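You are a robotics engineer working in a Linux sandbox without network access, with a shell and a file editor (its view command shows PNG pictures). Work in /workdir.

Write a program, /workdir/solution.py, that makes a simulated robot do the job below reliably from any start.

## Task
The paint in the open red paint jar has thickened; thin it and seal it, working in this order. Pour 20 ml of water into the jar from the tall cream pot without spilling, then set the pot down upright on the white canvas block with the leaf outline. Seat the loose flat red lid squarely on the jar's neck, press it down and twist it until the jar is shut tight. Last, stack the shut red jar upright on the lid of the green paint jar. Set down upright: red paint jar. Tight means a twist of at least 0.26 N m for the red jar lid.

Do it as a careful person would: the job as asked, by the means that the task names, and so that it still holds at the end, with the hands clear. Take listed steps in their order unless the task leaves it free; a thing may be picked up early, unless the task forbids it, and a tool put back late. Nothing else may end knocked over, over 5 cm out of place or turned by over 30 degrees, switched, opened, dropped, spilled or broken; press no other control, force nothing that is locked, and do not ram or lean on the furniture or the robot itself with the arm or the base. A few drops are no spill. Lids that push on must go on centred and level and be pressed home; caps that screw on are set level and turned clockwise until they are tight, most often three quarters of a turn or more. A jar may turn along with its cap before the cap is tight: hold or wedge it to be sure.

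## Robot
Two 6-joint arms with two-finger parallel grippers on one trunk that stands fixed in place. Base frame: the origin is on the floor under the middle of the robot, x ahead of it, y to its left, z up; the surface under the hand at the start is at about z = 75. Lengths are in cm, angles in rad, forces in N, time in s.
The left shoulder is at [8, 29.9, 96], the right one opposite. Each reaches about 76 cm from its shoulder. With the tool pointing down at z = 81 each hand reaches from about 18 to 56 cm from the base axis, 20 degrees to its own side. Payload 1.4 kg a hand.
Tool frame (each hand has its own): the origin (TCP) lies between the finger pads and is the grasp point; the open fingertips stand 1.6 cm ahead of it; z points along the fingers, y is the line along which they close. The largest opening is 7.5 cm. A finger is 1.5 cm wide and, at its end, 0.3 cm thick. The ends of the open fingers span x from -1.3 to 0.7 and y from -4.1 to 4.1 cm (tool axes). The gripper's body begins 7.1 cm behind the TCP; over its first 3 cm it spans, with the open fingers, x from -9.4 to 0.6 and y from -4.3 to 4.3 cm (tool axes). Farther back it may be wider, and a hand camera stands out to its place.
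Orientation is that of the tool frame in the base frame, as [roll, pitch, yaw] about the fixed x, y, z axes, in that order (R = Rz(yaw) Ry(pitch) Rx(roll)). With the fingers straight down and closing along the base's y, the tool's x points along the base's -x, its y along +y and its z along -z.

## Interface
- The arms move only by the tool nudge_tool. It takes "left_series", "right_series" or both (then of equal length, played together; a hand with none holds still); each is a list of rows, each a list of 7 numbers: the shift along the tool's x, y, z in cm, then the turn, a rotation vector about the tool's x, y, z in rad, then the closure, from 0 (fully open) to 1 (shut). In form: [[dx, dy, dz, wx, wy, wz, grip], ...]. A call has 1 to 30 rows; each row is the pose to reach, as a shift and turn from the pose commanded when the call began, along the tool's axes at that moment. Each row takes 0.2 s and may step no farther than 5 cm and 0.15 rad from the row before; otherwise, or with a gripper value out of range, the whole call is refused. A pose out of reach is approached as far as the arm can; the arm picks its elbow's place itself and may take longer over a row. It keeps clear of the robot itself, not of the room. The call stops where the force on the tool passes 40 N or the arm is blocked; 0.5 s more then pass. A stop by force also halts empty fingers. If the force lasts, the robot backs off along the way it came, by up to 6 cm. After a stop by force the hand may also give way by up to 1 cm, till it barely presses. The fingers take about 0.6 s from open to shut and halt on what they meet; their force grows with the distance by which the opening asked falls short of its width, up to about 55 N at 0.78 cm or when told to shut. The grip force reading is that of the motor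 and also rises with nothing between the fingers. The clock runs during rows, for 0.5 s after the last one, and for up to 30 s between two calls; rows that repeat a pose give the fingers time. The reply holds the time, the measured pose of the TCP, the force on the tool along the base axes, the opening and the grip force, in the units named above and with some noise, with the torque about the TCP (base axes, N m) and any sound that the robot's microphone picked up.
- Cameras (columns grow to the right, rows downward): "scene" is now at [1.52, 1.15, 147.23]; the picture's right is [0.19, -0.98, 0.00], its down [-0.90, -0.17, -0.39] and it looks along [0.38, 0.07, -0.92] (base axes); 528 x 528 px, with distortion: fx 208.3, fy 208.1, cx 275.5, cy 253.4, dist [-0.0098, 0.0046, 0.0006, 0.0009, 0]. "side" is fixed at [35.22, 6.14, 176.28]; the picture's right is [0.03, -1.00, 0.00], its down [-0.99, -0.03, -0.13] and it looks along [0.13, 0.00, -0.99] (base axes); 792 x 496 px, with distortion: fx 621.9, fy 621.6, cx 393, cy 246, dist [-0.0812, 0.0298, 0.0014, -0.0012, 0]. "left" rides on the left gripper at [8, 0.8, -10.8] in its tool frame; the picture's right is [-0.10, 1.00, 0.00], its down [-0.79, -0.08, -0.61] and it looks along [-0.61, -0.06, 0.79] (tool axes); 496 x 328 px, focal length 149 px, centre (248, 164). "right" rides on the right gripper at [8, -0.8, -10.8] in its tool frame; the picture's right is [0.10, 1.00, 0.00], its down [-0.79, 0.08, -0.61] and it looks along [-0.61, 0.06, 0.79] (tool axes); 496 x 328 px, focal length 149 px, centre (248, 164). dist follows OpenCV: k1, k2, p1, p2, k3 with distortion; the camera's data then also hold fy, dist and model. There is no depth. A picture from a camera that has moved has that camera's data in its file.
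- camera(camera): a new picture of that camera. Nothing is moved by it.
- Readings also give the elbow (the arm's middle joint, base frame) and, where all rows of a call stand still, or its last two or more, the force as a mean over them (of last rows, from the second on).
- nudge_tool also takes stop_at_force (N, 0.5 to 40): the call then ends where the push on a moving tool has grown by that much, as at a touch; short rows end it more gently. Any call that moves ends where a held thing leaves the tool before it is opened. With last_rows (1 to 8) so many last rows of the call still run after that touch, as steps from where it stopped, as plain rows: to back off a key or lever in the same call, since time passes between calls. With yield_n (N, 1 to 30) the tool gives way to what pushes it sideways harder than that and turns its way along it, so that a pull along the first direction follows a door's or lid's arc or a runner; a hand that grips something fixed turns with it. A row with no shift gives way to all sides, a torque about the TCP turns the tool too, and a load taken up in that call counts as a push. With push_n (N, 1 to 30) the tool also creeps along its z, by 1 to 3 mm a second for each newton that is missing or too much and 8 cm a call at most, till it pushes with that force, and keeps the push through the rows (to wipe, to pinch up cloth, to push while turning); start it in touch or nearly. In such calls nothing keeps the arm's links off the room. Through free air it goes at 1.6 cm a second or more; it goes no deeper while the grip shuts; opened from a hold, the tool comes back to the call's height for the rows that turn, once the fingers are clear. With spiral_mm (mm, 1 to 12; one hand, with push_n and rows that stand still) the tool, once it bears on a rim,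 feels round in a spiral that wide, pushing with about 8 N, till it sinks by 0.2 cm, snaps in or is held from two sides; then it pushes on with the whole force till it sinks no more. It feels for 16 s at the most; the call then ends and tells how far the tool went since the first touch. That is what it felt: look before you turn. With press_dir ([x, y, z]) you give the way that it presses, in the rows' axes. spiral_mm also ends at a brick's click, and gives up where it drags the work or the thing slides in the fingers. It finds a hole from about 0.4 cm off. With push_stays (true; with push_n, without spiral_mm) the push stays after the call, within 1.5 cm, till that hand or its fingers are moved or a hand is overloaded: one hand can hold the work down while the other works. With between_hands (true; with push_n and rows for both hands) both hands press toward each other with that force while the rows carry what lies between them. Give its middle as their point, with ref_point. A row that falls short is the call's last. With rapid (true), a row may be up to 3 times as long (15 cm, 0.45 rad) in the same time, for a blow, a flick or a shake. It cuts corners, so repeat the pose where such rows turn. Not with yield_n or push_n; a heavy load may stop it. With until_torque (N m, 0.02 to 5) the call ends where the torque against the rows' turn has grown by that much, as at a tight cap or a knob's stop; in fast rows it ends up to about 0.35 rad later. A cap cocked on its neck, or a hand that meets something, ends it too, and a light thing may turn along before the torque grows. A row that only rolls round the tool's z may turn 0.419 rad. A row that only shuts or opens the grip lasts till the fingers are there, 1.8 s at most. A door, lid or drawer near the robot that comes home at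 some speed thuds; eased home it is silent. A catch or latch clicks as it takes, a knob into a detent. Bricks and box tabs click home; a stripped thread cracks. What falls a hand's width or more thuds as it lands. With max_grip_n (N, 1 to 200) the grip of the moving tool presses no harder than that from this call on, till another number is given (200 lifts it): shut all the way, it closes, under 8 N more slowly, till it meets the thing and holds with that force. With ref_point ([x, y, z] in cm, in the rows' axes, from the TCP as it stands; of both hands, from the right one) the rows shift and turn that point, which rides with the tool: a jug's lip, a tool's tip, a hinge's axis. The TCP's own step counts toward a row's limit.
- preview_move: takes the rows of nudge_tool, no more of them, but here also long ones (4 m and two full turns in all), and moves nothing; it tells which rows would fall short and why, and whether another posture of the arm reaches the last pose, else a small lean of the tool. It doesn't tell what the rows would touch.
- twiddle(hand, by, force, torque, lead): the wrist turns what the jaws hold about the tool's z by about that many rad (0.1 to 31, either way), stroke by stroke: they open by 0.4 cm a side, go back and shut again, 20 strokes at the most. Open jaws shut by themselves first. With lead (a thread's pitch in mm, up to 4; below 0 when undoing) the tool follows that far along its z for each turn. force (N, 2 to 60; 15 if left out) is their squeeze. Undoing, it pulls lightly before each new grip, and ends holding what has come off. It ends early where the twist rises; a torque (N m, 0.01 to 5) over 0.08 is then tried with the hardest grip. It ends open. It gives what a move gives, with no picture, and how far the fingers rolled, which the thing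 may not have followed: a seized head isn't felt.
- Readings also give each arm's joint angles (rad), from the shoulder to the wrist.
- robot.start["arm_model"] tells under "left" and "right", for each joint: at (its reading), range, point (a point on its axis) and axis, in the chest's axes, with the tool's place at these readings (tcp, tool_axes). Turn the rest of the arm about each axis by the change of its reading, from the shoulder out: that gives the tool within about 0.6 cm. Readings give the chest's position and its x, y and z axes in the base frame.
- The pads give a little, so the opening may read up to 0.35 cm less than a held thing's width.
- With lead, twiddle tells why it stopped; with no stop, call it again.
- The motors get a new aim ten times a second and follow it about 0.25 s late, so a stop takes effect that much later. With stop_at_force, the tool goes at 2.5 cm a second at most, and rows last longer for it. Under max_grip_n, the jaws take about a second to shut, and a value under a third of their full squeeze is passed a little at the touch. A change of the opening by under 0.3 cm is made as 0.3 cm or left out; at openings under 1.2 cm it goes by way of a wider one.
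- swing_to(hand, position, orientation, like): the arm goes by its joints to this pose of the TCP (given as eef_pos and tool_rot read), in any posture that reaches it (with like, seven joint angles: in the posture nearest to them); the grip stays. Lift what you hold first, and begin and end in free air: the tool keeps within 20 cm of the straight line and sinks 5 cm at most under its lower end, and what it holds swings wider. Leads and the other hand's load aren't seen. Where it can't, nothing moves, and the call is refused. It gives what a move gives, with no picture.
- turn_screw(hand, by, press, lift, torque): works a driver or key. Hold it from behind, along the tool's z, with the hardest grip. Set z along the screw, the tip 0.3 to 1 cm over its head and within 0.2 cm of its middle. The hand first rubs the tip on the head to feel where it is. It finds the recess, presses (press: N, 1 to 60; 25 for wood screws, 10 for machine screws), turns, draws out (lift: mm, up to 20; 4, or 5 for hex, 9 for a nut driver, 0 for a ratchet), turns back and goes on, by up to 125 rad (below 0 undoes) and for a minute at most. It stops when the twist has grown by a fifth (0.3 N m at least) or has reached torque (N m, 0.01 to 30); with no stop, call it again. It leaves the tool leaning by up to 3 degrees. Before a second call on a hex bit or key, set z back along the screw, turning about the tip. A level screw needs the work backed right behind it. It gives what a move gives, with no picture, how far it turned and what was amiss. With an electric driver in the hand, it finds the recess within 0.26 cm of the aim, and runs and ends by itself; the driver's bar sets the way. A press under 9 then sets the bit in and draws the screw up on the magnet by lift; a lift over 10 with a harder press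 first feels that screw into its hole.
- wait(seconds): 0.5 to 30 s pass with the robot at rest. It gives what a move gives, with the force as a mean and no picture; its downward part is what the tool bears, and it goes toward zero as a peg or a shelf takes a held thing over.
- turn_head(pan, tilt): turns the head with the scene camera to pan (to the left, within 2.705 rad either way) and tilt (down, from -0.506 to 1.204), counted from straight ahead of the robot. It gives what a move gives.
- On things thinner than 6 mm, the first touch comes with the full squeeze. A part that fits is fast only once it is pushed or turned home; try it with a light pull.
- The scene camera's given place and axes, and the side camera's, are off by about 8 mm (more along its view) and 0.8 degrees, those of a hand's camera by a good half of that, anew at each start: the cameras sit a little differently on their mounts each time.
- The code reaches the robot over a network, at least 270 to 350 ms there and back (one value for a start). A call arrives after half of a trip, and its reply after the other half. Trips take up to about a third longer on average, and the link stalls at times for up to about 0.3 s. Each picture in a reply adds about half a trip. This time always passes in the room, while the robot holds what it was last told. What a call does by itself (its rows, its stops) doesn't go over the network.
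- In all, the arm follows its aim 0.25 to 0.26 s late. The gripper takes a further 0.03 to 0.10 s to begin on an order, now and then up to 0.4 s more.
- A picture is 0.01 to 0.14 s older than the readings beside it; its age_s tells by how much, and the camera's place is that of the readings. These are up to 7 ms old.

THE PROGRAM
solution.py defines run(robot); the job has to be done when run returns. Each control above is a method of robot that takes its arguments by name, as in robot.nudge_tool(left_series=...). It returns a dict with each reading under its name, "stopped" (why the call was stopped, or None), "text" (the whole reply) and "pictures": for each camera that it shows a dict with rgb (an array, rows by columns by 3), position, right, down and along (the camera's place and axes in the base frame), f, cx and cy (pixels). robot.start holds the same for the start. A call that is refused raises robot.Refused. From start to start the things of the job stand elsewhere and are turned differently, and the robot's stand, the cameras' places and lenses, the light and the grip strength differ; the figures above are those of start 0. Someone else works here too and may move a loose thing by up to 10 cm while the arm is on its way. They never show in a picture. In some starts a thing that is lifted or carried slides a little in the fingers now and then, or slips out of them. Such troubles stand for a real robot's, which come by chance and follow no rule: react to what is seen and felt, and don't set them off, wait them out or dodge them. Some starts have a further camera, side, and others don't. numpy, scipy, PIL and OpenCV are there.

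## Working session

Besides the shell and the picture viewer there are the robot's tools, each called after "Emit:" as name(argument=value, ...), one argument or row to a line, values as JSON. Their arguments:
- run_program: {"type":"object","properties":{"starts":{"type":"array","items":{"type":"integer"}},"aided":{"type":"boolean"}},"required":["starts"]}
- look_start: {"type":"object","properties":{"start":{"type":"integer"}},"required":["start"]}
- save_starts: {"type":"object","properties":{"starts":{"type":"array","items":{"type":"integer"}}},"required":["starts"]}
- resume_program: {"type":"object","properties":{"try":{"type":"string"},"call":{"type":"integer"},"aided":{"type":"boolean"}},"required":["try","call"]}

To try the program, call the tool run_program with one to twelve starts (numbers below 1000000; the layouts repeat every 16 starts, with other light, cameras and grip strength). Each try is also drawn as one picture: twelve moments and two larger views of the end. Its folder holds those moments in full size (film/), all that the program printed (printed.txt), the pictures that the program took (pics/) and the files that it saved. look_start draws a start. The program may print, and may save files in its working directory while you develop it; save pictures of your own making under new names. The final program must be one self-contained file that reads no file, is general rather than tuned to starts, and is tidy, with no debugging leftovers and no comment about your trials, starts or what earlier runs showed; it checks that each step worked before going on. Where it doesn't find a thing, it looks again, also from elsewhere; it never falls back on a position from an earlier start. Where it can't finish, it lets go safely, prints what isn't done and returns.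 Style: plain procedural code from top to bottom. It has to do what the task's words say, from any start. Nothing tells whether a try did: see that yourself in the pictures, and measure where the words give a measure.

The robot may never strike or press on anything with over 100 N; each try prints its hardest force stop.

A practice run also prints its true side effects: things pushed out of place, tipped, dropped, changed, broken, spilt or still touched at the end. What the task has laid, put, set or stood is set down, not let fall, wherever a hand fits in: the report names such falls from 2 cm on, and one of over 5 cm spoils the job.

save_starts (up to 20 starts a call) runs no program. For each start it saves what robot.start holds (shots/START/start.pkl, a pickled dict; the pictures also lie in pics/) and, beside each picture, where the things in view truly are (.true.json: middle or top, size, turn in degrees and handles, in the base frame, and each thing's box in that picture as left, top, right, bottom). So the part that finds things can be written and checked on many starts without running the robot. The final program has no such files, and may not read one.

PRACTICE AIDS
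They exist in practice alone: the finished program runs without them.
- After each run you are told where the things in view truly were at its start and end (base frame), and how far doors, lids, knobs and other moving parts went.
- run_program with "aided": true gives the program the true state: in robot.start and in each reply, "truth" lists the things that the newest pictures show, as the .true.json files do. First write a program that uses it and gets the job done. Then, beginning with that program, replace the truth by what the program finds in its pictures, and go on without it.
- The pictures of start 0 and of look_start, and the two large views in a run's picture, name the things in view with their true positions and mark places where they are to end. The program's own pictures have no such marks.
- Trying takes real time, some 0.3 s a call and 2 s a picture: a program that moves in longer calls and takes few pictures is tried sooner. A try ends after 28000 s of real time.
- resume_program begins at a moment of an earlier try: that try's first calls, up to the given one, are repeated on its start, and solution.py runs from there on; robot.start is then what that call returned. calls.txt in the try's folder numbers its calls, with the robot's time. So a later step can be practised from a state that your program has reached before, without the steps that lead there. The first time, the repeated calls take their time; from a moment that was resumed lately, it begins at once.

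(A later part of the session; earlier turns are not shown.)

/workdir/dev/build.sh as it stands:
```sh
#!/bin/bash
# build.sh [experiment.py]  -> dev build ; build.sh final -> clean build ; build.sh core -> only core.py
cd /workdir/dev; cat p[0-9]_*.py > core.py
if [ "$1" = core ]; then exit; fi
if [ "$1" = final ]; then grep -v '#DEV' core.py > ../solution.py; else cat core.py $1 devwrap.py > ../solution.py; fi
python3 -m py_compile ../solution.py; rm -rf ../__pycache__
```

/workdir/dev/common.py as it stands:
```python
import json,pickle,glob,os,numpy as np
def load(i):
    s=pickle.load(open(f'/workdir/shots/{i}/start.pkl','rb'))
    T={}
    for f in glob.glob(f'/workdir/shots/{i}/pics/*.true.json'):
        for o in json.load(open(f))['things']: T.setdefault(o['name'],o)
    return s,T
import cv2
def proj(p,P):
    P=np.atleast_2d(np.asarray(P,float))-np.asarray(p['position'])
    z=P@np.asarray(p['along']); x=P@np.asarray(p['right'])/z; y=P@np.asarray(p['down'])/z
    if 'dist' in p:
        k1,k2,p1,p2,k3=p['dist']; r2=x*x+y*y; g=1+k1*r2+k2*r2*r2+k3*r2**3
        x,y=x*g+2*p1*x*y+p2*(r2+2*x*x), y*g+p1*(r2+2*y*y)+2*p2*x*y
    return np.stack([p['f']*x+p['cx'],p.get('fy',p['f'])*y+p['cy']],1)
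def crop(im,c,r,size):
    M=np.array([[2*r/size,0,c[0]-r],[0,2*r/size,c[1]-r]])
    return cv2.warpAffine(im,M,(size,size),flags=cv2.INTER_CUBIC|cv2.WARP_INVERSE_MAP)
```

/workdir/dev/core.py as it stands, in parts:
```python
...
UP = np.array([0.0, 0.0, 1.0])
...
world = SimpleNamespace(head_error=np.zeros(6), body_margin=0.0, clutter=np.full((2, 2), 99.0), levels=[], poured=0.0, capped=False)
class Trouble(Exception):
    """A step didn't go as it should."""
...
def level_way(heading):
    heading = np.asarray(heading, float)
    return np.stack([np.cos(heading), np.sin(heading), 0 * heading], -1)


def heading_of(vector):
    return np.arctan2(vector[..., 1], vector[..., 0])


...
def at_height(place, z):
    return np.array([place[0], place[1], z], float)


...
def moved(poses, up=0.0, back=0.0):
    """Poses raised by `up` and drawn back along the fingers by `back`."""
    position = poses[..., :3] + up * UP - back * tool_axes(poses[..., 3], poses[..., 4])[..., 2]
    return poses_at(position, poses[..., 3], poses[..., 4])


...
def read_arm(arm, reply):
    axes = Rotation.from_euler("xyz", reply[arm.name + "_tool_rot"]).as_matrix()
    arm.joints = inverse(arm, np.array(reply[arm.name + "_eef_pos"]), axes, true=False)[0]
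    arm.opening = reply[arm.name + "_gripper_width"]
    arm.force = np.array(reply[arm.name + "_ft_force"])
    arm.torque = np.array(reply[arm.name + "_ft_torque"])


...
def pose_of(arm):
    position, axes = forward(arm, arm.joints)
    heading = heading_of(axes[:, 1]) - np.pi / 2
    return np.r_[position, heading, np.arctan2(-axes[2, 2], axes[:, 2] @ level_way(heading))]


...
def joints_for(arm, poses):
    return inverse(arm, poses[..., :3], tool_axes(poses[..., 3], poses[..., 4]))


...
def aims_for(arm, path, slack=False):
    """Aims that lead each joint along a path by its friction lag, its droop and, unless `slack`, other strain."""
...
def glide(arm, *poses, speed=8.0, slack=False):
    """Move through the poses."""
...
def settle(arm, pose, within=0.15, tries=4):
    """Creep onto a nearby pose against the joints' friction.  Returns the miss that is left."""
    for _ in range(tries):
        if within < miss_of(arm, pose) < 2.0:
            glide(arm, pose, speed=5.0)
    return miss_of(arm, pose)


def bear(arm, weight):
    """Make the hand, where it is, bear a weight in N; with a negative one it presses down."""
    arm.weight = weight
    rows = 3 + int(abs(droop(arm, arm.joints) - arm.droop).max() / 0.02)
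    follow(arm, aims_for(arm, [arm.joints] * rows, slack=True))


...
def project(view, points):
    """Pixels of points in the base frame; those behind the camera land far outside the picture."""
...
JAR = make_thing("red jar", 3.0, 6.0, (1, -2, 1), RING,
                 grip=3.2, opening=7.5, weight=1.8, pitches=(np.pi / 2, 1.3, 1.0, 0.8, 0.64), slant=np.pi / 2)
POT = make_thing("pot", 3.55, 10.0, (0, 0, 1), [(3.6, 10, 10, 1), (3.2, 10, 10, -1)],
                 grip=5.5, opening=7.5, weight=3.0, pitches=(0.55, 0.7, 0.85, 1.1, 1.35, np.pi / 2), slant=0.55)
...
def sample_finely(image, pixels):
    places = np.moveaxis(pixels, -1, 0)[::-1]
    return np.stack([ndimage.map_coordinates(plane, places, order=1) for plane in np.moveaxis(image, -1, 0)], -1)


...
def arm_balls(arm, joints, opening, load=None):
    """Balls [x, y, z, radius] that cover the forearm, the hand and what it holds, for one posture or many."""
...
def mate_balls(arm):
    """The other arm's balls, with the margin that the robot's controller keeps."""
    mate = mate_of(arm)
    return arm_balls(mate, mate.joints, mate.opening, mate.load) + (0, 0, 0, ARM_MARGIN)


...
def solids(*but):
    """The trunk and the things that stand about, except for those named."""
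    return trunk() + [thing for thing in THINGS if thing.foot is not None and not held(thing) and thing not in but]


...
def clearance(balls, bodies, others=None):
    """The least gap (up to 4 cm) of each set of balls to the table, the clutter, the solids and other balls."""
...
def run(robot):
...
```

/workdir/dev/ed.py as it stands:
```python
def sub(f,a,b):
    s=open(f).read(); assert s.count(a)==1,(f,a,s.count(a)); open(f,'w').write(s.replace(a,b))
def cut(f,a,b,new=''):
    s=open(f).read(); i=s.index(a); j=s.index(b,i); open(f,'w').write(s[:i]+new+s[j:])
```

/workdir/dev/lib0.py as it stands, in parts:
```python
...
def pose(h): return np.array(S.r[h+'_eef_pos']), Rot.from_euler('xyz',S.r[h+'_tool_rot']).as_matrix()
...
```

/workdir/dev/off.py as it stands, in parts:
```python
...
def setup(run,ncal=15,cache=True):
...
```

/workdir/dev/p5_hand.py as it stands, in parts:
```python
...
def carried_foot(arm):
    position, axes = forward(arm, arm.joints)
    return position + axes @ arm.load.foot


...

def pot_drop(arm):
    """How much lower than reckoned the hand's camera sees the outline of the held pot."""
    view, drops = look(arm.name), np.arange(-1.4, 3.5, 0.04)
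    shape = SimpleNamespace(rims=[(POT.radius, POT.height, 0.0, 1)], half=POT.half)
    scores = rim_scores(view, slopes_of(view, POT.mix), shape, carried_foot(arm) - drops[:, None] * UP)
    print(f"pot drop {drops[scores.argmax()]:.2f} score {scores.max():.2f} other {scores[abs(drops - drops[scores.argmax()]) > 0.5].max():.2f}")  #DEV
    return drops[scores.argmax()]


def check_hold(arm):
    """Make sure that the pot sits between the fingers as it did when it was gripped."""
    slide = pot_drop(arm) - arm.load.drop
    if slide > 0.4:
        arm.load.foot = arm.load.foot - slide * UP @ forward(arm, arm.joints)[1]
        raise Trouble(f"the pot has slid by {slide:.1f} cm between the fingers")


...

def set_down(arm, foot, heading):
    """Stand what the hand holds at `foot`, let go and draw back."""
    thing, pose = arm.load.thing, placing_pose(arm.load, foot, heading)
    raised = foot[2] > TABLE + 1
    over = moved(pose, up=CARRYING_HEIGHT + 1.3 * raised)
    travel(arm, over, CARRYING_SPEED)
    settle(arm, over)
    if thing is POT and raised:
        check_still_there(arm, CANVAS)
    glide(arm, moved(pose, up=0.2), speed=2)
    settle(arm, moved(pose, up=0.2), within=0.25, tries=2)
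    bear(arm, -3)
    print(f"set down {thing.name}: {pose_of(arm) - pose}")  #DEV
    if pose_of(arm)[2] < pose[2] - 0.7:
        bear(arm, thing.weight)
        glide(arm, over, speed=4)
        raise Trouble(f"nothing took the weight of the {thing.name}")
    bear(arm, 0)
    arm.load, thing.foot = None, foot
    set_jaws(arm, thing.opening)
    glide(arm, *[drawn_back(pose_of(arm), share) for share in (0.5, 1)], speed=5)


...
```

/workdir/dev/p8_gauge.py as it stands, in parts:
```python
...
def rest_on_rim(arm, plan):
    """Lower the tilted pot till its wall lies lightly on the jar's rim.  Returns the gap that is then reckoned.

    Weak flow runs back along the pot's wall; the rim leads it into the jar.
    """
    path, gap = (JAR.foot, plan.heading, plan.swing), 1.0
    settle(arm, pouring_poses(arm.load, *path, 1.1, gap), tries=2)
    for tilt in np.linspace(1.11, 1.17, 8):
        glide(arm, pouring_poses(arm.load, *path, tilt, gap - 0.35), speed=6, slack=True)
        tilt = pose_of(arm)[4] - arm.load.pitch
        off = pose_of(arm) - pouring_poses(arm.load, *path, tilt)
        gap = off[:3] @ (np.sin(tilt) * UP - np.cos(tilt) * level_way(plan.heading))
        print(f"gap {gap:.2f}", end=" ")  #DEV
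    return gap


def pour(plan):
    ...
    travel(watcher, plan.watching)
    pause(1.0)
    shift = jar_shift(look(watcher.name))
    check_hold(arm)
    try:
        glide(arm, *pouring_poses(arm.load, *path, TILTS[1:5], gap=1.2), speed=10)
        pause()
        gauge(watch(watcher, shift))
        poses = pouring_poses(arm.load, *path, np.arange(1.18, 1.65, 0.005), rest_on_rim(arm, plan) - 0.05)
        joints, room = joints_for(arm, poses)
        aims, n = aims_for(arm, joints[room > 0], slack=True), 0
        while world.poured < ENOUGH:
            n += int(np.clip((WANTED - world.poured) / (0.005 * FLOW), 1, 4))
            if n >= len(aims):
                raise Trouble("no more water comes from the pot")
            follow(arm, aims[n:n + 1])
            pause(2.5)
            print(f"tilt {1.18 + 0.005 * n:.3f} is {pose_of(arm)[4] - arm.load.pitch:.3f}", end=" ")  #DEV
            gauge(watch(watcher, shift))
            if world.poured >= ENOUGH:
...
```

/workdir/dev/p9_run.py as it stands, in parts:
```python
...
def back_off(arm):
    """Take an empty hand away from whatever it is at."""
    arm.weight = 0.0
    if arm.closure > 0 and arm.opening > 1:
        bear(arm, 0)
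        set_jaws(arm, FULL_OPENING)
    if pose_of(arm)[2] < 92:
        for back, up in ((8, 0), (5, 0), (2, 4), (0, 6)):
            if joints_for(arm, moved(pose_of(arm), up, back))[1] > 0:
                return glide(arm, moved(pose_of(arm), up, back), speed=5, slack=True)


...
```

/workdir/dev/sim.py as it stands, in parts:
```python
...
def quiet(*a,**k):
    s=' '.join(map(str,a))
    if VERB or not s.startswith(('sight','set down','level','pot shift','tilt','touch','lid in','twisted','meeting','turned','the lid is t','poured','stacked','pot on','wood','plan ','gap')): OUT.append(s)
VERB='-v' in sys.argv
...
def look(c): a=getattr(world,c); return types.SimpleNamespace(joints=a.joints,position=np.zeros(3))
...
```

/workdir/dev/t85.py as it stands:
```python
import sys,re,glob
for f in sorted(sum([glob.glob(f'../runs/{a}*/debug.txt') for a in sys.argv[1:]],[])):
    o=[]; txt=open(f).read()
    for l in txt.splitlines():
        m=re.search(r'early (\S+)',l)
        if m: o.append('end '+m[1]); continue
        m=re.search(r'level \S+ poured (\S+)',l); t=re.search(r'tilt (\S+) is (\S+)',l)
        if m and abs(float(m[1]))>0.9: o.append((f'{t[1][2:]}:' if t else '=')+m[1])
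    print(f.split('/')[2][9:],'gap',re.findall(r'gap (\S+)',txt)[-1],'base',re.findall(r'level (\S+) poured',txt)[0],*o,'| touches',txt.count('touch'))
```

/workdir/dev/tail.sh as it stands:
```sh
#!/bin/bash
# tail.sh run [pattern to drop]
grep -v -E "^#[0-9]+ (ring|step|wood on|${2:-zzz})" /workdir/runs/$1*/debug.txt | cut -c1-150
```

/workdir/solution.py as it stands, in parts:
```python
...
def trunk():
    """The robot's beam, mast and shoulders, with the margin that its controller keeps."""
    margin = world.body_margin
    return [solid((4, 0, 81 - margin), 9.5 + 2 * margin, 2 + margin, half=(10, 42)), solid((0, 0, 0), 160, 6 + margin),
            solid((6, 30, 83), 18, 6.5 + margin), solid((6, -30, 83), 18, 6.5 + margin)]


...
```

```bash
cd /workdir/dev && cat > t93.py <<'E'
from off import *
R=[SimpleNamespace(**r) for r in pickle.load(open('cache/drops.pkl','rb'))]
def drop(v):
    drops=np.arange(-1.6,3.5,.04)
    ways=level_way(heading_of(v.position-v.foot)+np.linspace(-.6,.6,25))
    blue=sample_finely(np.log(v.rgb[...,2:]+np.float32(20)),project(v,v.foot+3.55*ways-drops[:,None,None]*UP))[...,0]
    steps=np.median(abs(ndimage.gaussian_filter1d(blue,3,axis=0,order=1)),axis=1)*100
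    first=drops[np.argmax(np.r_[steps[:-1],99]>1.2)]
    n=np.argmax(steps*(abs(drops-first)<.5))
    return drops[n],steps[n],steps[drops<drops[n]-.5].max(initial=0)
out=[]
for v in R:
    d,s,o=drop(v)
    if v.first: d0=d; e0=v.d
    out.append((v.run[:3]+' '+v.run[9:],v.call,v.first,d-d0,v.d-e0,s,o,-v.slide[2],v.tilt))
for key in (lambda o:-o[6],lambda o:o[5],lambda o:-abs(o[3])):
    for o in sorted(out,key=key)[:8]: print(*[round(float(x),2) if not isinstance(x,(str,bool,int)) else x for x in o])
    print()
E
python3 t93.py
```

```text
060 496 119 False 0.36 0.48 4.59 1.2 0.18 7
047 205 108 False -0.08 0.08 6.25 1.18 0.04 0
058 107 100 True 0.0 0.0 6.27 1.09 -0.0 0
059 411 103 True 0.0 0.0 6.58 1.07 -0.0 0
057 304 106 False 0.16 0.08 6.24 0.97 -0.17 1
058 107 102 False 0.08 0.08 11.0 0.95 0.14 1
059 415 98 True 0.0 0.0 4.9 0.95 -0.0 0
059 403 99 False 0.16 0.12 10.39 0.93 0.11 0

057 305 99 False 3.12 3.8 0.41 0.3 2.93 3
057 305 282 True 0.0 0.0 1.45 0.45 -0.0 0
047 209 120 True 0.0 0.0 2.24 0.27 -0.0 0
057 305 284 False -0.08 -0.04 2.42 0.34 0.08 0
057 305 252 True 0.0 0.0 3.16 0.49 -0.0 0
047 209 122 False 0.16 0.04 3.21 0.44 0.09 0
059 401 164 True 0.0 0.0 3.42 0.34 -0.0 0
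060 501 109 False 0.08 0.84 3.46 0.58 0.12 0

057 305 99 False 3.12 3.8 0.41 0.3 2.93 3
057 309 82 False 0.52 0.56 7.97 0.45 0.16 7
060 496 119 False 0.36 0.48 4.59 1.2 0.18 7
047 211 111 False 0.24 0.04 9.42 0.69 -0.2 1
059 402 107 False 0.24 0.08 12.68 0.54 0.02 3
059 403 105 False 0.24 0.16 14.73 0.85 -0.03 0
047 213 133 False 0.2 0.04 7.92 0.59 -0.06 0
057 301 76 False 0.2 0.0 5.19 0.76 0.11 0
```

```bash
cd /workdir/dev && cat > t94.py <<'E'
from off import *
import sys,re,glob,io,contextlib
rows=[]
for f in sorted(sum([glob.glob(f'../runs/{a}*/debug.txt') for a in sys.argv[1:]],[])):
    run=f.split('/')[2]; txt=open(f).read()
    M=re.findall(r'#(\d+) tilt (\S+) is (\S+).*poured (\S+)',txt)
    if not M: continue
    with contextlib.redirect_stdout(io.StringIO()): D,V,T=setup(run)
    G=[]
    for k,t,i,_ in M[:6]:
        v=[v for v in V if v.call==int(k)+1][0]; r=D['log'][int(k)-1]['reply']
        for a in world.arms: read_arm(a,r)
        a=max(world.arms,key=lambda a:a.opening); h=pose_of(a)[3]; T=v.truth
        P=T['brush pot']; tt=np.radians(P['tilt']); w=level_way(h); n=level_way(h+np.pi/2)
        lip=np.array(P['centre'])+5*(np.cos(tt)*UP+np.sin(tt)*w)+3.55*(np.cos(tt)*w-np.sin(tt)*UP)-at_height(T['red paint jar']['centre'],81)
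        G.append((lip@w,lip[2]-(lip@w+2.1)/np.tan(tt),tt-float(i)))
    g=[float(x) for k,x in re.findall(r'#(\d+) gap (\S+)',txt) if int(k)<int(M[0][0])]
    rows.append((g[-1],run[:3],run[9:],a.name[0],np.array(g),np.mean(G,0),r[a.name+'_gripper_force'],a.opening))
for r in sorted(rows,key=lambda r:r[0]): print(*r[1:])
E
python3 t94.py 058 059 060
```

```text
060 500 r [ 0.52  0.07 -0.06 -0.2  -0.42 -0.51 -0.58 -0.57] [-0.29  0.08 -0.19] 30.9 6.84
060 517 r [ 0.64  0.03 -0.16 -0.2  -0.27 -0.41 -0.43 -0.45] [ 0.    0.06 -0.26] 39.5 6.85
059 406 l [ 0.64  0.1  -0.27 -0.27 -0.27 -0.27 -0.29 -0.29] [-0.26  0.03 -0.02] 40.6 6.89
059 402 r [ 0.69  0.52  0.24  0.02 -0.18 -0.19 -0.18 -0.17] [-0.12  0.04 -0.06] 57.9 6.84
059 405 l [ 0.75  0.43  0.13 -0.13 -0.18 -0.17 -0.16 -0.16] [-0.13  0.05 -0.01] 56.6 6.84
059 415 r [ 0.68  0.36  0.16  0.09  0.1  -0.03 -0.1  -0.11] [ 0.11 -0.02 -0.12] 37.3 6.94
059 414 r [ 0.32  0.04 -0.05 -0.05 -0.05 -0.06 -0.05 -0.04] [ 0.25 -0.03 -0.01] 49.7 6.92
058 102 l [ 0.24  0.01 -0.01 -0.   -0.03 -0.03] [-0.2  -0.01 -0.02] 49.8 6.92
060 504 l [ 0.69  0.47  0.12  0.01 -0.01 -0.01 -0.02 -0.03] [ 0.14 -0.   -0.  ] 58.7 6.97
059 403 r [ 0.69  0.16  0.03  0.    0.02 -0.02  0.01 -0.02] [ 0.02 -0.04 -0.02] 50.3 6.93
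059 404 r [ 0.63  0.21  0.05  0.03  0.02  0.01  0.03 -0.02] [ 0.01  0.03 -0.05] 32.5 6.89
059 412 r [ 0.66  0.15  0.04  0.03  0.    0.03  0.   -0.01] [-0.64 -0.03 -0.  ] 52.7 6.97
058 100 r [ 0.12 -0.    0.01  0.01 -0.02  0.02] [ 0.07  0.03 -0.01] 44.1 6.88
059 413 l [0.69 0.27 0.01 0.04 0.03 0.06 0.09 0.04] [ 0.13  0.01 -0.02] 53.4 6.91
060 496 r [0.31 0.09 0.11 0.07 0.07 0.05 0.08 0.06] [-0.02  0.04 -0.01] 54.3 6.85
060 499 r [0.61 0.13 0.11 0.09 0.08 0.08 0.07 0.06] [ 0.16 -0.05 -0.01] 52.1 6.95
060 498 r [0.68 0.18 0.06 0.06 0.06 0.05 0.03 0.07] [-0.11  0.03  0.  ] 43.2 6.85
060 509 l [0.49 0.07 0.03 0.06 0.06 0.04 0.03 0.07] [ 0.31  0.01 -0.02] 42.9 6.96
060 511 r [0.36 0.12 0.13 0.11 0.11 0.09 0.09 0.07] [-0.15  0.02 -0.01] 53.4 6.85
058 104 l [0.18 0.11 0.1  0.09 0.1  0.09] [ 0.1  -0.06 -0.01] 58.3 6.97
060 505 r [0.55 0.45 0.43 0.39 0.19 0.14 0.19 0.14] [ 0.41  0.   -0.11] 32.3 6.84
060 503 r [0.58 0.2  0.16 0.16 0.16 0.13 0.16 0.15] [-0.22  0.05 -0.02] 51.1 6.91
058 103 r [0.27 0.21 0.18 0.18 0.16 0.18] [-0.1   0.01 -0.02] 43.6 6.95
059 400 r [0.79 0.48 0.48 0.47 0.45 0.39 0.36 0.2 ] [ 0.09  0.01 -0.1 ] 42.6 6.88
058 101 l [0.28 0.23 0.22 0.23 0.25 0.22] [ 0.12  0.04 -0.02] 56.1 6.89
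059 401 l [0.48 0.35 0.37 0.39 0.36 0.32 0.32 0.32] [ 0.36 -0.01 -0.03] 45.1 6.9
060 506 r [0.5  0.32 0.31 0.31 0.31 0.31 0.31 0.32] [-0.02  0.03 -0.01] 34.3 6.88
058 98 r [0.38 0.35 0.35 0.38 0.36 0.34] [-0.19 -0.04 -0.  ] 58.4 6.96
058 105 r [0.54 0.51 0.51 0.53 0.38 0.37] [ 0.44  0.04 -0.12] 35.6 6.84
059 411 r [0.53 0.49 0.49 0.45 0.44 0.4  0.41 0.4 ] [-0.37 -0.06 -0.02] 49.3 6.99
058 107 r [0.72 0.52 0.44 0.4  0.4  0.41] [-0.51  0.   -0.09] 49.7 7.0
```

```bash
cd /workdir/dev && python3 - <<'E'
from ed import *
cut('p5_hand.py','def pot_drop(arm):','def check_hold','''def pot_drop(arm):
    """How much lower than reckoned the hand's camera sees the held pot end: at the first strong edge down its wall."""
    view, drops, foot = look(arm.name), np.arange(-1.6, 3.5, 0.04), carried_foot(arm)
    wall = foot + POT.radius * level_way(heading_of(view.position - foot) + np.linspace(-0.6, 0.6, 25)) - drops[:, None, None] * UP
    blue = sample_finely(np.log(view.rgb[..., 2:] + np.float32(20)), project(view, wall))[..., 0]
    steps = abs(np.median(ndimage.gaussian_filter1d(blue, 3, axis=0, order=1), 1))
    first = drops[steps > max(0.3 * steps.max(), 0.012)].min(initial=drops[-1])
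    print(f"pot drop {drops[np.argmax(steps * (abs(drops - first) < 0.5))]:.2f} score {100 * steps.max():.2f}")  #DEV
    return drops[np.argmax(steps * (abs(drops - first) < 0.5))]


''')
cut('p5_hand.py','''    glide(arm, moved(pose, up=0.2), speed=2)
''','''    bear(arm, 0)
    arm.load, thing.foot''','''    if not any(lands_at(arm, moved(pose, up=-0.8 * n)) for n in range(1 if raised else 5)):
        glide(arm, over, speed=4)
        raise Trouble(f"nothing took the weight of the {thing.name}")
''')
sub('p5_hand.py','''def set_down(arm, foot, heading):''','''def lands_at(arm, pose):
    """Lower the load to a pose and press lightly.  Returns whether something bears it there."""
    glide(arm, moved(pose, up=0.2), speed=2)
    settle(arm, moved(pose, up=0.2), within=0.25, tries=2)
    bear(arm, -3)
    print(f"set down {arm.load.thing.name}: {pose_of(arm) - pose}")  #DEV
    landed = pose_of(arm)[2] > pose[2] - 0.7
    bear(arm, 0 if landed else arm.load.thing.weight)
    return landed


def set_down(arm, foot, heading):''')
sub('p5_hand.py','''    bear(arm, 0)
    arm.load, thing.foot''','''    arm.load, thing.foot''')
sub('p8_gauge.py','tilt, gap - 0.35)','tilt, max(gap - 0.35, -0.6))')
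sub('p8_gauge.py','''np.arange(1.18, 1.65, 0.005), rest_on_rim(arm, plan) - 0.05)
        joints, room = joints_for(arm, poses)
        aims, n = aims_for(arm, joints[room > 0], slack=True), 0
''','''np.arange(1.18, 1.85, 0.005), rest_on_rim(arm, plan) - 0.05)
        joints, room = joints_for(arm, poses)
        free = (room > 0) & (clearance(arm_balls(arm, joints, arm.opening), solids(JAR), mate_balls(arm)) > -0.5)
        print(f"gap: free to {1.18 + 0.005 * np.logical_and.accumulate(free).sum():.2f}, reach {1.18 + 0.005 * (room > 0).sum():.2f}")  #DEV
        aims, n = aims_for(arm, joints[np.logical_and.accumulate(free)], slack=True), 0
''')
E
./build.sh core; sed -n '/^def lands_at/,/^def bare_spots/p' p5_hand.py
cat > t93.py <<'E'
from off import *
import io,contextlib
R=[SimpleNamespace(**r) for r in pickle.load(open('cache/drops.pkl','rb'))]
out=[]
for v in R:
    core.look=lambda n:v; core.carried_foot=lambda a:v.foot
    with contextlib.redirect_stdout(io.StringIO()) as f: d=pot_drop(SimpleNamespace(name=0))
    if v.first: d0=d; e0=v.d
    out.append((v.run[:3]+' '+v.run[9:],v.call,v.first,d-d0,v.d-e0,float(f.getvalue().split()[-1]),d,-v.slide[2],v.tilt))
for key in (lambda o:o[5],lambda o:-abs(o[3])):
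    for o in sorted(out,key=key)[:7]: print(*[round(float(x),2) if not isinstance(x,(str,bool,int)) else x for x in o])
    print()
E
python3 t93.py; sed -i "s/'plan ','gap'))/'plan ','gap '))/" sim.py; python3 sim.py a | cut -c1-150
```

```text
def lands_at(arm, pose):
    """Lower the load to a pose and press lightly.  Returns whether something bears it there."""
    glide(arm, moved(pose, up=0.2), speed=2)
    settle(arm, moved(pose, up=0.2), within=0.25, tries=2)
    bear(arm, -3)
    print(f"set down {arm.load.thing.name}: {pose_of(arm) - pose}")  #DEV
    landed = pose_of(arm)[2] > pose[2] - 0.7
    bear(arm, 0 if landed else arm.load.thing.weight)
    return landed


def set_down(arm, foot, heading):
    """Stand what the hand holds at `foot`, let go and draw back."""
    thing, pose = arm.load.thing, placing_pose(arm.load, foot, heading)
    raised = foot[2] > TABLE + 1
    over = moved(pose, up=CARRYING_HEIGHT + 1.3 * raised)
    travel(arm, over, CARRYING_SPEED)
    settle(arm, over)
    if thing is POT and raised:
        check_still_there(arm, CANVAS)
    if not any(lands_at(arm, moved(pose, up=-0.8 * n)) for n in range(1 if raised else 5)):
        glide(arm, over, speed=4)
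        raise Trouble(f"nothing took the weight of the {thing.name}")
    arm.load, thing.foot = None, foot
    set_jaws(arm, thing.opening)
    glide(arm, *[drawn_back(pose_of(arm), share) for share in (0.5, 1)], speed=5)


def bare_spots(thing, gap=3.0):
057 305 99 False 3.12 3.8 0.41 3.08 2.93 3
057 305 282 True 0.0 0.0 1.45 -0.16 -0.0 0
047 209 120 True 0.0 0.0 2.24 -0.32 -0.0 0
057 305 284 False -0.08 -0.04 2.42 -0.24 0.08 0
057 305 252 True 0.0 0.0 3.16 0.04 -0.0 0
047 209 122 False 0.16 0.04 3.21 -0.16 0.09 0
059 401 164 True 0.0 0.0 3.42 -0.8 -0.0 0

060 498 113 False -3.52 0.04 34.74 -0.16 -0.02 1
057 305 99 False 3.12 3.8 0.41 3.08 2.93 3
057 309 82 False 0.52 0.56 7.97 0.04 0.16 7
060 496 119 False 0.52 0.48 7.0 0.04 0.18 7
047 211 111 False 0.24 0.04 9.42 -0.32 -0.2 1
059 402 107 False 0.24 0.08 12.68 -0.04 0.02 3
059 403 105 False 0.24 0.16 14.73 -0.36 -0.03 0

0:0 5s grips 6 gap -0.3 gap: free to 1.73, reach 1.85 | done lid[42.  19.8] jar[53.  31.9] pot[50.1  9.2] jar[63.  11.8] vas[ 42.8 -15.1]
1:0 7s grips 5 gap -0.3 gap: free to 1.73, reach 1.85 | done lid[28.2 -7. ] jar[41.3 -1.4] pot[ 30.3 -20. ] jar[ 37.4 -27.5] vas[ 18.9 -45.2]
2:0 2s grips 6 gap -0.3 gap: free to 1.85, reach 1.85 | done lid[40.8  5. ] jar[46.  14.7] pot[43.5 -4.1] jar[61.8 -3. ] vas[ 39.4 -16.4]
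3:0 2s grips 6 gap -0.3 gap: free to 1.85, reach 1.85 | done lid[38.6 15. ] jar[38.9 24. ] pot[40.4  2.7] jar[59.6  7. ] vas[ 40.  -16.9]
4:0 2s grips 6 gap -0.3 gap: free to 1.80, reach 1.80 | done lid[42.   2.7] jar[50.8 -2.9] pot[ 50.  -11.3] jar[63.  -5.3] vas[ 52.6 -31.5]
5:0 2s grips 6 gap -0.3 gap: free to 1.70, reach 1.84 | done lid[46.8  5. ] jar[46.5 13.8] pot[43.2 -9.7] jar[67.8 -3. ] vas[ 49.4 -25.4]
6:0 1s grips 5 gap -0.3 gap: free to 1.80, reach 1.85 | done lid[37.  20.2] jar[49.6 34.4] pot[41.8  7.5] jar[58.  12.2] vas[ 46.1 -13.1]
7:0 5s grips 6 gap -0.3 gap: free to 1.83, reach 1.85 | done lid[37.  -2.7] jar[43.5  7.5] pot[ 47.6 -19.7] jar[ 58.  -10.7] vas[ 37.4 -36.8]
8:0 1s grips 5 gap -0.3 gap: free to 1.85, reach 1.85 | done lid[33.2 15. ] jar[41.2 10.4] pot[31.6 -4.1] jar[54.2  7. ] vas[ 41.  -23.9]
9:0 1s grips 6 gap -0.3 gap: free to 1.64, reach 1.82 | done lid[33.3 10. ] jar[51.6 23. ] pot[33.3 -2.4] jar[54.3  2. ] vas[ 37.5 -29. ]
10:0 3s grips 6 gap -0.3 gap: free to 1.85, reach 1.85 | done lid[40.1 10. ] jar[43.6 17.9] pot[40.4 -3. ] jar[61.1  2. ] vas[ 37.9 -21.8]
11:0 2s grips 6 gap -0.3 gap: free to 1.85, reach 1.85 | done lid[37.  27.4] jar[45.4 32.7] pot[41.6  1.4] jar[58.  19.4] vas[ 40. -12.]
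12:0 2s grips 5 gap -0.3 gap: free to 1.67, reach 1.85 | done lid[ 33.6 -11.7] jar[46.6 -4.5] pot[ 31.9 -29.8] jar[ 42.8 -32.2] vas[ 20.4 -44.3]
13:0 1s grips 5 gap -0.3 gap: free to 1.67, reach 1.75 | done lid[37.  -1.3] jar[37.1  8.5] pot[ 40.4 -11.2] jar[58.  -9.3] vas[ 34.2 -31.2]
14:0 2s grips 6 gap -0.3 gap: free to 1.67, reach 1.85 | done lid[32. 19.] jar[43.8 24.2] pot[32.   7.7] jar[53. 11.] vas[ 41.8 -18.3]
15:0 3s grips 6 gap -0.3 gap: free to 1.76, reach 1.85 | done lid[37.  19.4] jar[48.9 38.1] pot[40.3 -5.9] jar[58.  11.4] vas[ 46.4 -21.8]
```

```bash
cd /workdir/dev && python3 - <<'E'
from ed import *
sub('p5_hand.py','steps > max(0.3 * steps.max(), 0.012)]','steps > np.clip(0.3 * steps.max(), 0.012, 0.02)]')
sub('p8_gauge.py','''        print(f"gap: free to {1.18 + 0.005 * np.logical_and.accumulate(free).sum():.2f}, reach {1.18 + 0.005 * (room > 0).sum():.2f}")  #DEV
''','')
E
./build.sh core; python3 t93.py; python3 t85.py 060_start49 060_start50[03-9] 060_start51; ./tail.sh 060_start496 "gap|tilt|level" | sed -n '8,75p'
```

```text
057 305 99 False 3.12 3.8 0.41 3.08 2.93 3
057 305 282 True 0.0 0.0 1.45 -0.16 -0.0 0
047 209 120 True 0.0 0.0 2.24 -0.32 -0.0 0
057 305 284 False -0.08 -0.04 2.42 -0.24 0.08 0
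057 305 252 True 0.0 0.0 3.16 0.04 -0.0 0
047 209 122 False 0.16 0.04 3.21 -0.16 0.09 0
059 401 164 True 0.0 0.0 3.42 -0.8 -0.0 0

057 305 99 False 3.12 3.8 0.41 3.08 2.93 3
057 309 82 False 0.52 0.56 7.97 0.04 0.16 7
060 496 119 False 0.52 0.48 7.0 0.04 0.18 7
047 211 111 False 0.24 0.04 9.42 -0.32 -0.2 1
059 402 107 False 0.24 0.08 12.68 -0.04 0.02 3
059 403 105 False 0.24 0.16 14.73 -0.36 -0.03 0
047 213 133 False 0.2 0.04 7.92 -0.16 -0.06 0

496 gap 0.06 base 1.88 280:1.8 300:4.5 320:7.5 340:12.7 350:16.5 355:17.7 360:19.2 =19.0 | touches 15
498 gap 0.07 base 1.85 300:4.3 320:7.0 340:11.6 355:13.5 365:15.9 370:18.8 =19.0 | touches 2
499 gap 0.06 base 1.85 300:3.3 320:6.6 340:11.3 355:12.2 370:16.8 375:18.2 380:19.9 =22.3 | touches 7
500 gap -0.57 base 1.87 380:-1.1 520:2.1 540:8.0 560:14.3 570:20.5 =16.7 575:16.4 580:17.4 585:17.1 590:17.5 595:19.7 =19.9 | touches 7
503 gap 0.15 base 1.85 340:1.5 360:5.8 380:10.0 400:15.5 405:19.6 =21.0 | touches 5
504 gap -0.03 base 1.86 320:3.4 340:6.8 360:9.4 380:13.2 390:17.3 395:21.4 =21.6 | touches 7
505 gap 0.14 base 1.83 400:-1.0 420:2.8 440:13.3 450:16.0 455:19.2 =19.9 | touches 2
506 gap 0.32 base 1.79 340:2.3 360:7.4 380:9.6 400:14.1 410:20.7 =21.5 | touches 11
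509 gap 0.07 base 1.85 200:-1.2 320:6.7 340:9.9 360:12.9 370:14.5 380:17.3 385:19.3 =19.2 | touches 3
511 gap 0.07 base 1.76 300:2.3 320:4.0 340:7.4 360:10.8 375:15.3 380:16.6 385:16.2 390:17.1 395:17.2 400:18.8 =18.9 | touches 2
517 gap 0.04 base 1.77 520:-1.3 580:-1.1 600:2.9 620:9.5 640:11.6 =14.7 190:14.4 200:13.5 210:14.0 220:14.3 230:13.9 240:13.9 250:13.7 260:14.2 270:14.2 280:14.0 290:14.4 300:14.3 310:14.1 320:13.7 330:14.0 340:13.8 350:13.9 360:13.8 370:13.8 380:13.9 390:13.7 400:13.8 410:13.6 420:14.0 430:13.8 440:15.9 445:16.6 450:16.5 455:16.5 460:19.8 =19.5 | touches 2
#82 set down red jar: [-0.05  0.05 -0.07  0.    0.  ]
#88 sight red jar [37.78  4.26 75.  ] moved [-0.22  0.26  0.  ] score 0.61
#91 sight red jar [37.9  4.3 75. ] moved [0.12 0.04 0.  ] score 0.52
#91 plan right p0.55 [37.9  4.3 75. ] True h 2.44 sw 0.4 side 3.39 bare -3.01
#95 sight red jar [37.66  4.54 75.  ] moved [-0.24  0.24  0.  ] score 0.41
#99 sight pot [51.04  7.75 75.  ] moved [0.2  0.06 0.  ] score 0.77
#109 pot drop -0.52 score 0.16 other 0.03
#111 pot drop -0.40 score 0.16 other 0.02
#119 pot drop -0.04 score 0.09 other 0.04
#119 the pot has slid by 0.5 cm between the fingers
#120   [120] left hand out of reach, approached as far as the arm can : row 4 (row 4: the arm would meet the robot's body; short by 0.8 cm and 0.0 rad
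#120 the left arm fell short
#128 set down pot: [-0.06 -0.11  0.07 -0.01  0.  ]
#138 sight leaf canvas [ 42.47 -16.65  75.  ] moved [-0.86 -0.32  0.  ] score 0.99
#138 canvas wood 0.00 blank 1.00 marks 1066 round 0.24
#142 sight red jar [37.77  4.28 75.  ] moved [0.44 0.28 0.  ] score 0.59
#145 sight red jar [37.91  4.3  75.  ] moved [0.14 0.02 0.  ] score 0.51
#145 plan right p0.55 [37.91  4.3  75.  ] True h 2.44 sw 0.4 side 3.39 bare -3.01
#149 sight red jar [37.63  4.46 75.  ] moved [-0.28  0.16  0.  ] score 0.42
#153 sight pot [51.61  8.04 75.  ] moved [0.18 0.06 0.  ] score 0.77
#167 pot drop -0.60 score 0.15 other 0.03
#169 pot drop -0.44 score 0.14 other 0.03
#176 pot drop -0.56 score 0.16 other 0.08
#179 (7.0/1.9) #179 level 1.88 poured 0.0
#224 (8.4/0.8) #224 level 2.64 poured 19.0
#225 poured 19 ml
#233 set down pot: [-0.27 -0.12 -0.29 -0.    0.02]
#239 sight pot [ 42.19 -16.67  76.6 ] moved [-0.28 -0.02  0.  ] score 0.78
#239 pot on canvas at [ 0.05 -0.28  1.6 ]
#244 sight red lid [43.16 18.38 75.  ] moved [-0.14  0.04  0.  ] score 0.86
#262 sight red jar [37.67  4.14 75.  ] moved [ 0.04 -0.32  0.  ] score 0.82
#262 lid in hand [-0.47  0.    1.84] [-0.35 -0.1   1.84] 0.71
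#269 touch [-0.06  0.15 -0.11]
#270 mouth [0.32 0.3  0.  ] off [0.2 0.8 6. ] 0.33
#276 touch [-0.09  0.21  0.  ]
#282 touch [-0.16  0.1   0.01]
#288 touch [-0.16  0.09  0.09]
#294 touch [0.25 0.01 0.08]
#300 touch [-0.03  0.01  0.07]
#306 touch [0.04 0.08 0.08]
#312 touch [-0.14  0.09  0.05]
#318 touch [0.1  0.07 0.08]
#323 sight red jar [37.43  4.48 75.  ] moved [-0.24  0.34  0.  ] score 0.35
#323 lid in hand [-0.35 -0.1   1.84] [-0.64 -0.08  1.83] 0.68
#330 touch [-0.21  0.25 -0.09]
#331 mouth [0.16 0.14 0.  ] off [0.21 1.05 6.  ] 0.21
#336 touch [0.1  0.03 0.02]
#342 touch [-0.01  0.03 -0.01]
#348 touch [-0.03  0.09  0.01]
#354 touch [-0.1  0.2  0. ]
#360 touch [-0.27  0.39 -0.74]
#363 twisted: [-0.59 -0.23 -0.07  0.   -0.02] T [-0.08  0.01  0.11] F [-1.  -0.2  6.9]
#364 meeting [46.1  13.95 84.  ] [46.1  13.95 85.7   0.87  0.1 ]
#400 turned 1.40 twist 0.07
#429 turned 1.40 twist 0.06
#442 turned 0.28 twist 0.23
#444 turned 0.42 twist 0.35
#446 turned 0.48 twist 0.38
#448 turned 0.54 twist 0.45
#450 turned 0.60 twist 0.44
#452 turned 0.66 twist 0.45
#454 turned 0.72 twist 0.49
#456 turned 0.78 twist 0.79
#458 the lid is tight: 0.79 N m read
#467 set down red jar: [ 0.2   0.08  0.07  0.   -0.01]
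#474 sight red jar [46.2  14.04 75.  ] moved [0.2  0.04 0.  ] score 0.67
#487 sight green jar [64.25  9.72 75.  ] moved [ 0.12 -0.2   0.  ] score 0.73
#496 set down red jar: [-0.18  0.    0.21 -0.   -0.01]
```

```bash
cd /workdir/dev && python3 - <<'E'
from ed import *
sub('p9_run.py','''            if joints_for(arm, moved(pose_of(arm), up, back))[1] > 0:
''','''            joints, room = joints_for(arm, moved(pose_of(arm), up, back))
            if room > 0 and clearance(arm_balls(arm, joints, arm.opening), trunk()) > -0.5:
''')
E
./build.sh final; cd ..; wc -l solution.py; awk 'length>130 {print FILENAME": "FNR": "length}' solution.py; python3 - <<'E'
import ast,re,collections
s=open('/workdir/solution.py').read(); t=ast.parse(s)
loads=collections.Counter(n.id for n in ast.walk(t) if isinstance(n,ast.Name) and isinstance(n.ctx,ast.Load))
for n in t.body:
    names=[n.name] if isinstance(n,(ast.FunctionDef,ast.ClassDef)) else [x.id for x in ast.walk(n) if isinstance(x,ast.Name) and isinstance(x.ctx,ast.Store)] if isinstance(n,ast.Assign) else [a.asname or a.name for a in n.names] if isinstance(n,(ast.Import,ast.ImportFrom)) else []
    for k in names:
        if not loads[k]: print('unused',k)
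    if isinstance(n,ast.FunctionDef):
        L={x.id for x in ast.walk(n) if isinstance(x,ast.Name) and isinstance(x.ctx,ast.Load)}
        for k in {x.id for x in ast.walk(n) if isinstance(x,ast.Name) and isinstance(x.ctx,ast.Store)}|{a.arg for a in n.args.args}:
            if k not in L and k!='_': print('unused local',n.name,k)
L=s.split('\n')
for i,l in enumerate(L):
    if (l.startswith('def ') or l.startswith('# ---')) and not (L[i-1]=='' and (L[i-2]=='' and L[i-3]!='' or L[i-2].startswith('# ---'))): print('blank',i+1,l)
E
```

```text
1613 solution.py
solution.py: 25: 132
solution.py: 584: 136
solution.py: 738: 131
solution.py: 815: 131
solution.py: 907: 133
solution.py: 1002: 136
solution.py: 1006: 141
solution.py: 1156: 135
solution.py: 1169: 132
solution.py: 1173: 143
solution.py: 1225: 131
solution.py: 1334: 134
unused run
```

```bash
cd /workdir; awk 'length>120 {print FNR": "$0}' solution.py
```

```text
25: world = SimpleNamespace(head_error=np.zeros(6), body_margin=0.0, clutter=np.full((2, 2), 99.0), levels=[], poured=0.0, capped=False)
245:     paces = np.ones(1) if count == 1 else np.minimum(np.minimum(np.arange(1, count + 3), np.arange(count + 2, 0, -1)), 3)
253:     polar = np.c_[length(poses[:, :2] - arm.base[:2]), bearing, poses[:, 2], wrapped(poses[:, 3] - bearing), poses[:, 4]]
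310:         camera=camera, rgb=np.ascontiguousarray(picture["rgb"]), given=(np.array(picture["position"]), camera_axes(picture)),
311:         focal=np.array([picture["f"], picture.get("fy", picture["f"])]), middle=np.array([picture["cx"], picture["cy"]]) - 0.5,
355:     """Logarithms of red over green and of blue over green.  Where red is overexposed, blue tells how warm the colour is."""
466:     good = miss < 1 and all(sum(view.arm is arm and count > 1 for view, count in zip(views, links)) >= 5 for arm in world.arms)
584:     for z, back, radius in ((1.3, -0.6, 0.3), (0, -1.1, 0.4), (-1.5, -2.4, 0.6), (-3, -3.9, 0.8), (-4.5, -5.4, 1.1), (-6.2, -7.8, 1.4)):
611:     links = [elbow + part * (forearm_end - elbow) for part in (0.2, 0.4, 0.6, 0.8, 1)] + [(forearm_end + motor) / 2, motor]
612:     centres = np.concatenate([np.stack(links, -2), position[..., None, :] + balls[:, :3] @ np.swapaxes(axes, -1, -2)], -2)
639:     return ndimage.map_coordinates(chart, np.moveaxis((points[..., :2] - CHART_CORNER) / CELL, -1, 0), order=1, mode="nearest")
651:         gaps = np.minimum(gaps, (cdist(centres.reshape(-1, 3), others[:, :3]) - others[:, 3]).min(1).reshape(gaps.shape))
668:     """Waypoints to try between two poses: the direct way, higher ways and detours, then poses anywhere round the middle."""
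675:         yield [ends[0], *[direct[int(part * len(direct))] + detours[n] * aside for part in (0.3, 0.7) if detours[n]], ends[1]]
733:     poses, axes = placing_pose(load, places, heading) if load else poses_at(places, heading, pitch), tool_axes(heading, pitch)
738:     nearest = (thing.foot + UP if thing is JAR and not load else top) + (thing.radius + spread) * level_way(heading_of(eyes - top))
815:     wall = foot + POT.radius * level_way(heading_of(view.position - foot) + np.linspace(-0.6, 0.6, 25)) - drops[:, None, None] * UP
903:                 scores = scores - np.maximum(abs(wrapped(thing.yaw + HEADINGS - HEADINGS[:, None] - yaw)) - 0.2, 0)[:, None]
907:                 best = SimpleNamespace(score=scores.max(), arm=arm, load=load, taking=HEADINGS[i], foot=feet[n], leaving=HEADINGS[j])
912:     """Get a thing into a hand that can stand it at one of `feet`, by way of a bare spot if need be.  Returns the move."""
1002:         scores = np.array([sum(sign * mean_between(white, *band, thing.half, yaw) / (mean_between(known, *band, thing.half, yaw) + 0.15)
1006:         scores = mean_between(charted(view, seen.pale, thing.height), 0, 3.4) - mean_between(charted(view, seen.white, thing.height), 0, 2.7)
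1063:             nearest = sorted(close_views, key=lambda close: length(project(close, thing.foot) - close.middle * (1, 0.6)))[:5]
1064:             foot, score = max([locate(close, thing, thing.foot, reach=4.0) for close in nearest], key=lambda fit: fit[1])
1136:     """Poses that tip the held pot over the jar at `foot`, till its wall is `gap` off the near rim and its lip mid-mouth."""
1154:     lines = np.linspace(foot + 2 * UP + 2.5 * AROUND[::12, None], eyes, 12).transpose(2, 0, 1, 3).reshape(len(eyes), -1, 3)
1156:     scores = np.where(clear & (scores > 1.2) & (poses[:, 2] > TABLE + 3.3), scores + 4 - distance * np.cos(askew) / 6 - height / 10, 0)
1161:     """How to pour into the jar at `foot` while the other hand watches it, from near the heading `bare` if given; or None."""
1169:             sides = [side for side in sorted(sides, key=lambda side: abs(wrapped(side - bare))) if abs(wrapped(side - bare)) < 0.55]
1173:                 return SimpleNamespace(pourer=pourer, load=load, foot=foot, heading=headings[n], swing=swings[n], side=side, watching=watching)
1180:     misfit = abs(length(spots[:, :2] - capper.base[:2]) - 41) + abs(length(spots[:, :2] - mate_of(capper).base[:2]) - 47)
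1225:     over, red, under = [sample(tints(view.rgb)[0], project(view, feet[:, None] + points + rise * UP)) for rise in (0.45, 0, -0.45)]
1227:     scores = ridges[:, 8:].mean(1) + np.c_[red[:, :4], np.maximum(ridges[:, 4:8], 0)] @ np.tile((-0.2, -0.2, 0.2, 0.2), 2)
1315: TIGHT = 0.6                                 # the twist to be read, in N m: what is asked for, the wrists' friction and a reserve
1334:         spots = [spot for arm in arms or nearest_arms(JAR.foot) for spot in work_spots(arm) if twist_merits(arm, spot[None])[0] > 1.5]
1359:     """Rest the held lid beside the middle of the jar's rim, then set it down round the middle till it sinks over the neck."""
1408:     """Where to lift the jar by its lid, and the pose in which the other hand, level, can then take its body; or None."""
1415:         scores = np.minimum(merits(holder, coming, bodies, FULL_OPENING) + 0.3, merits(capper, twists, bodies, LID.opening))
```

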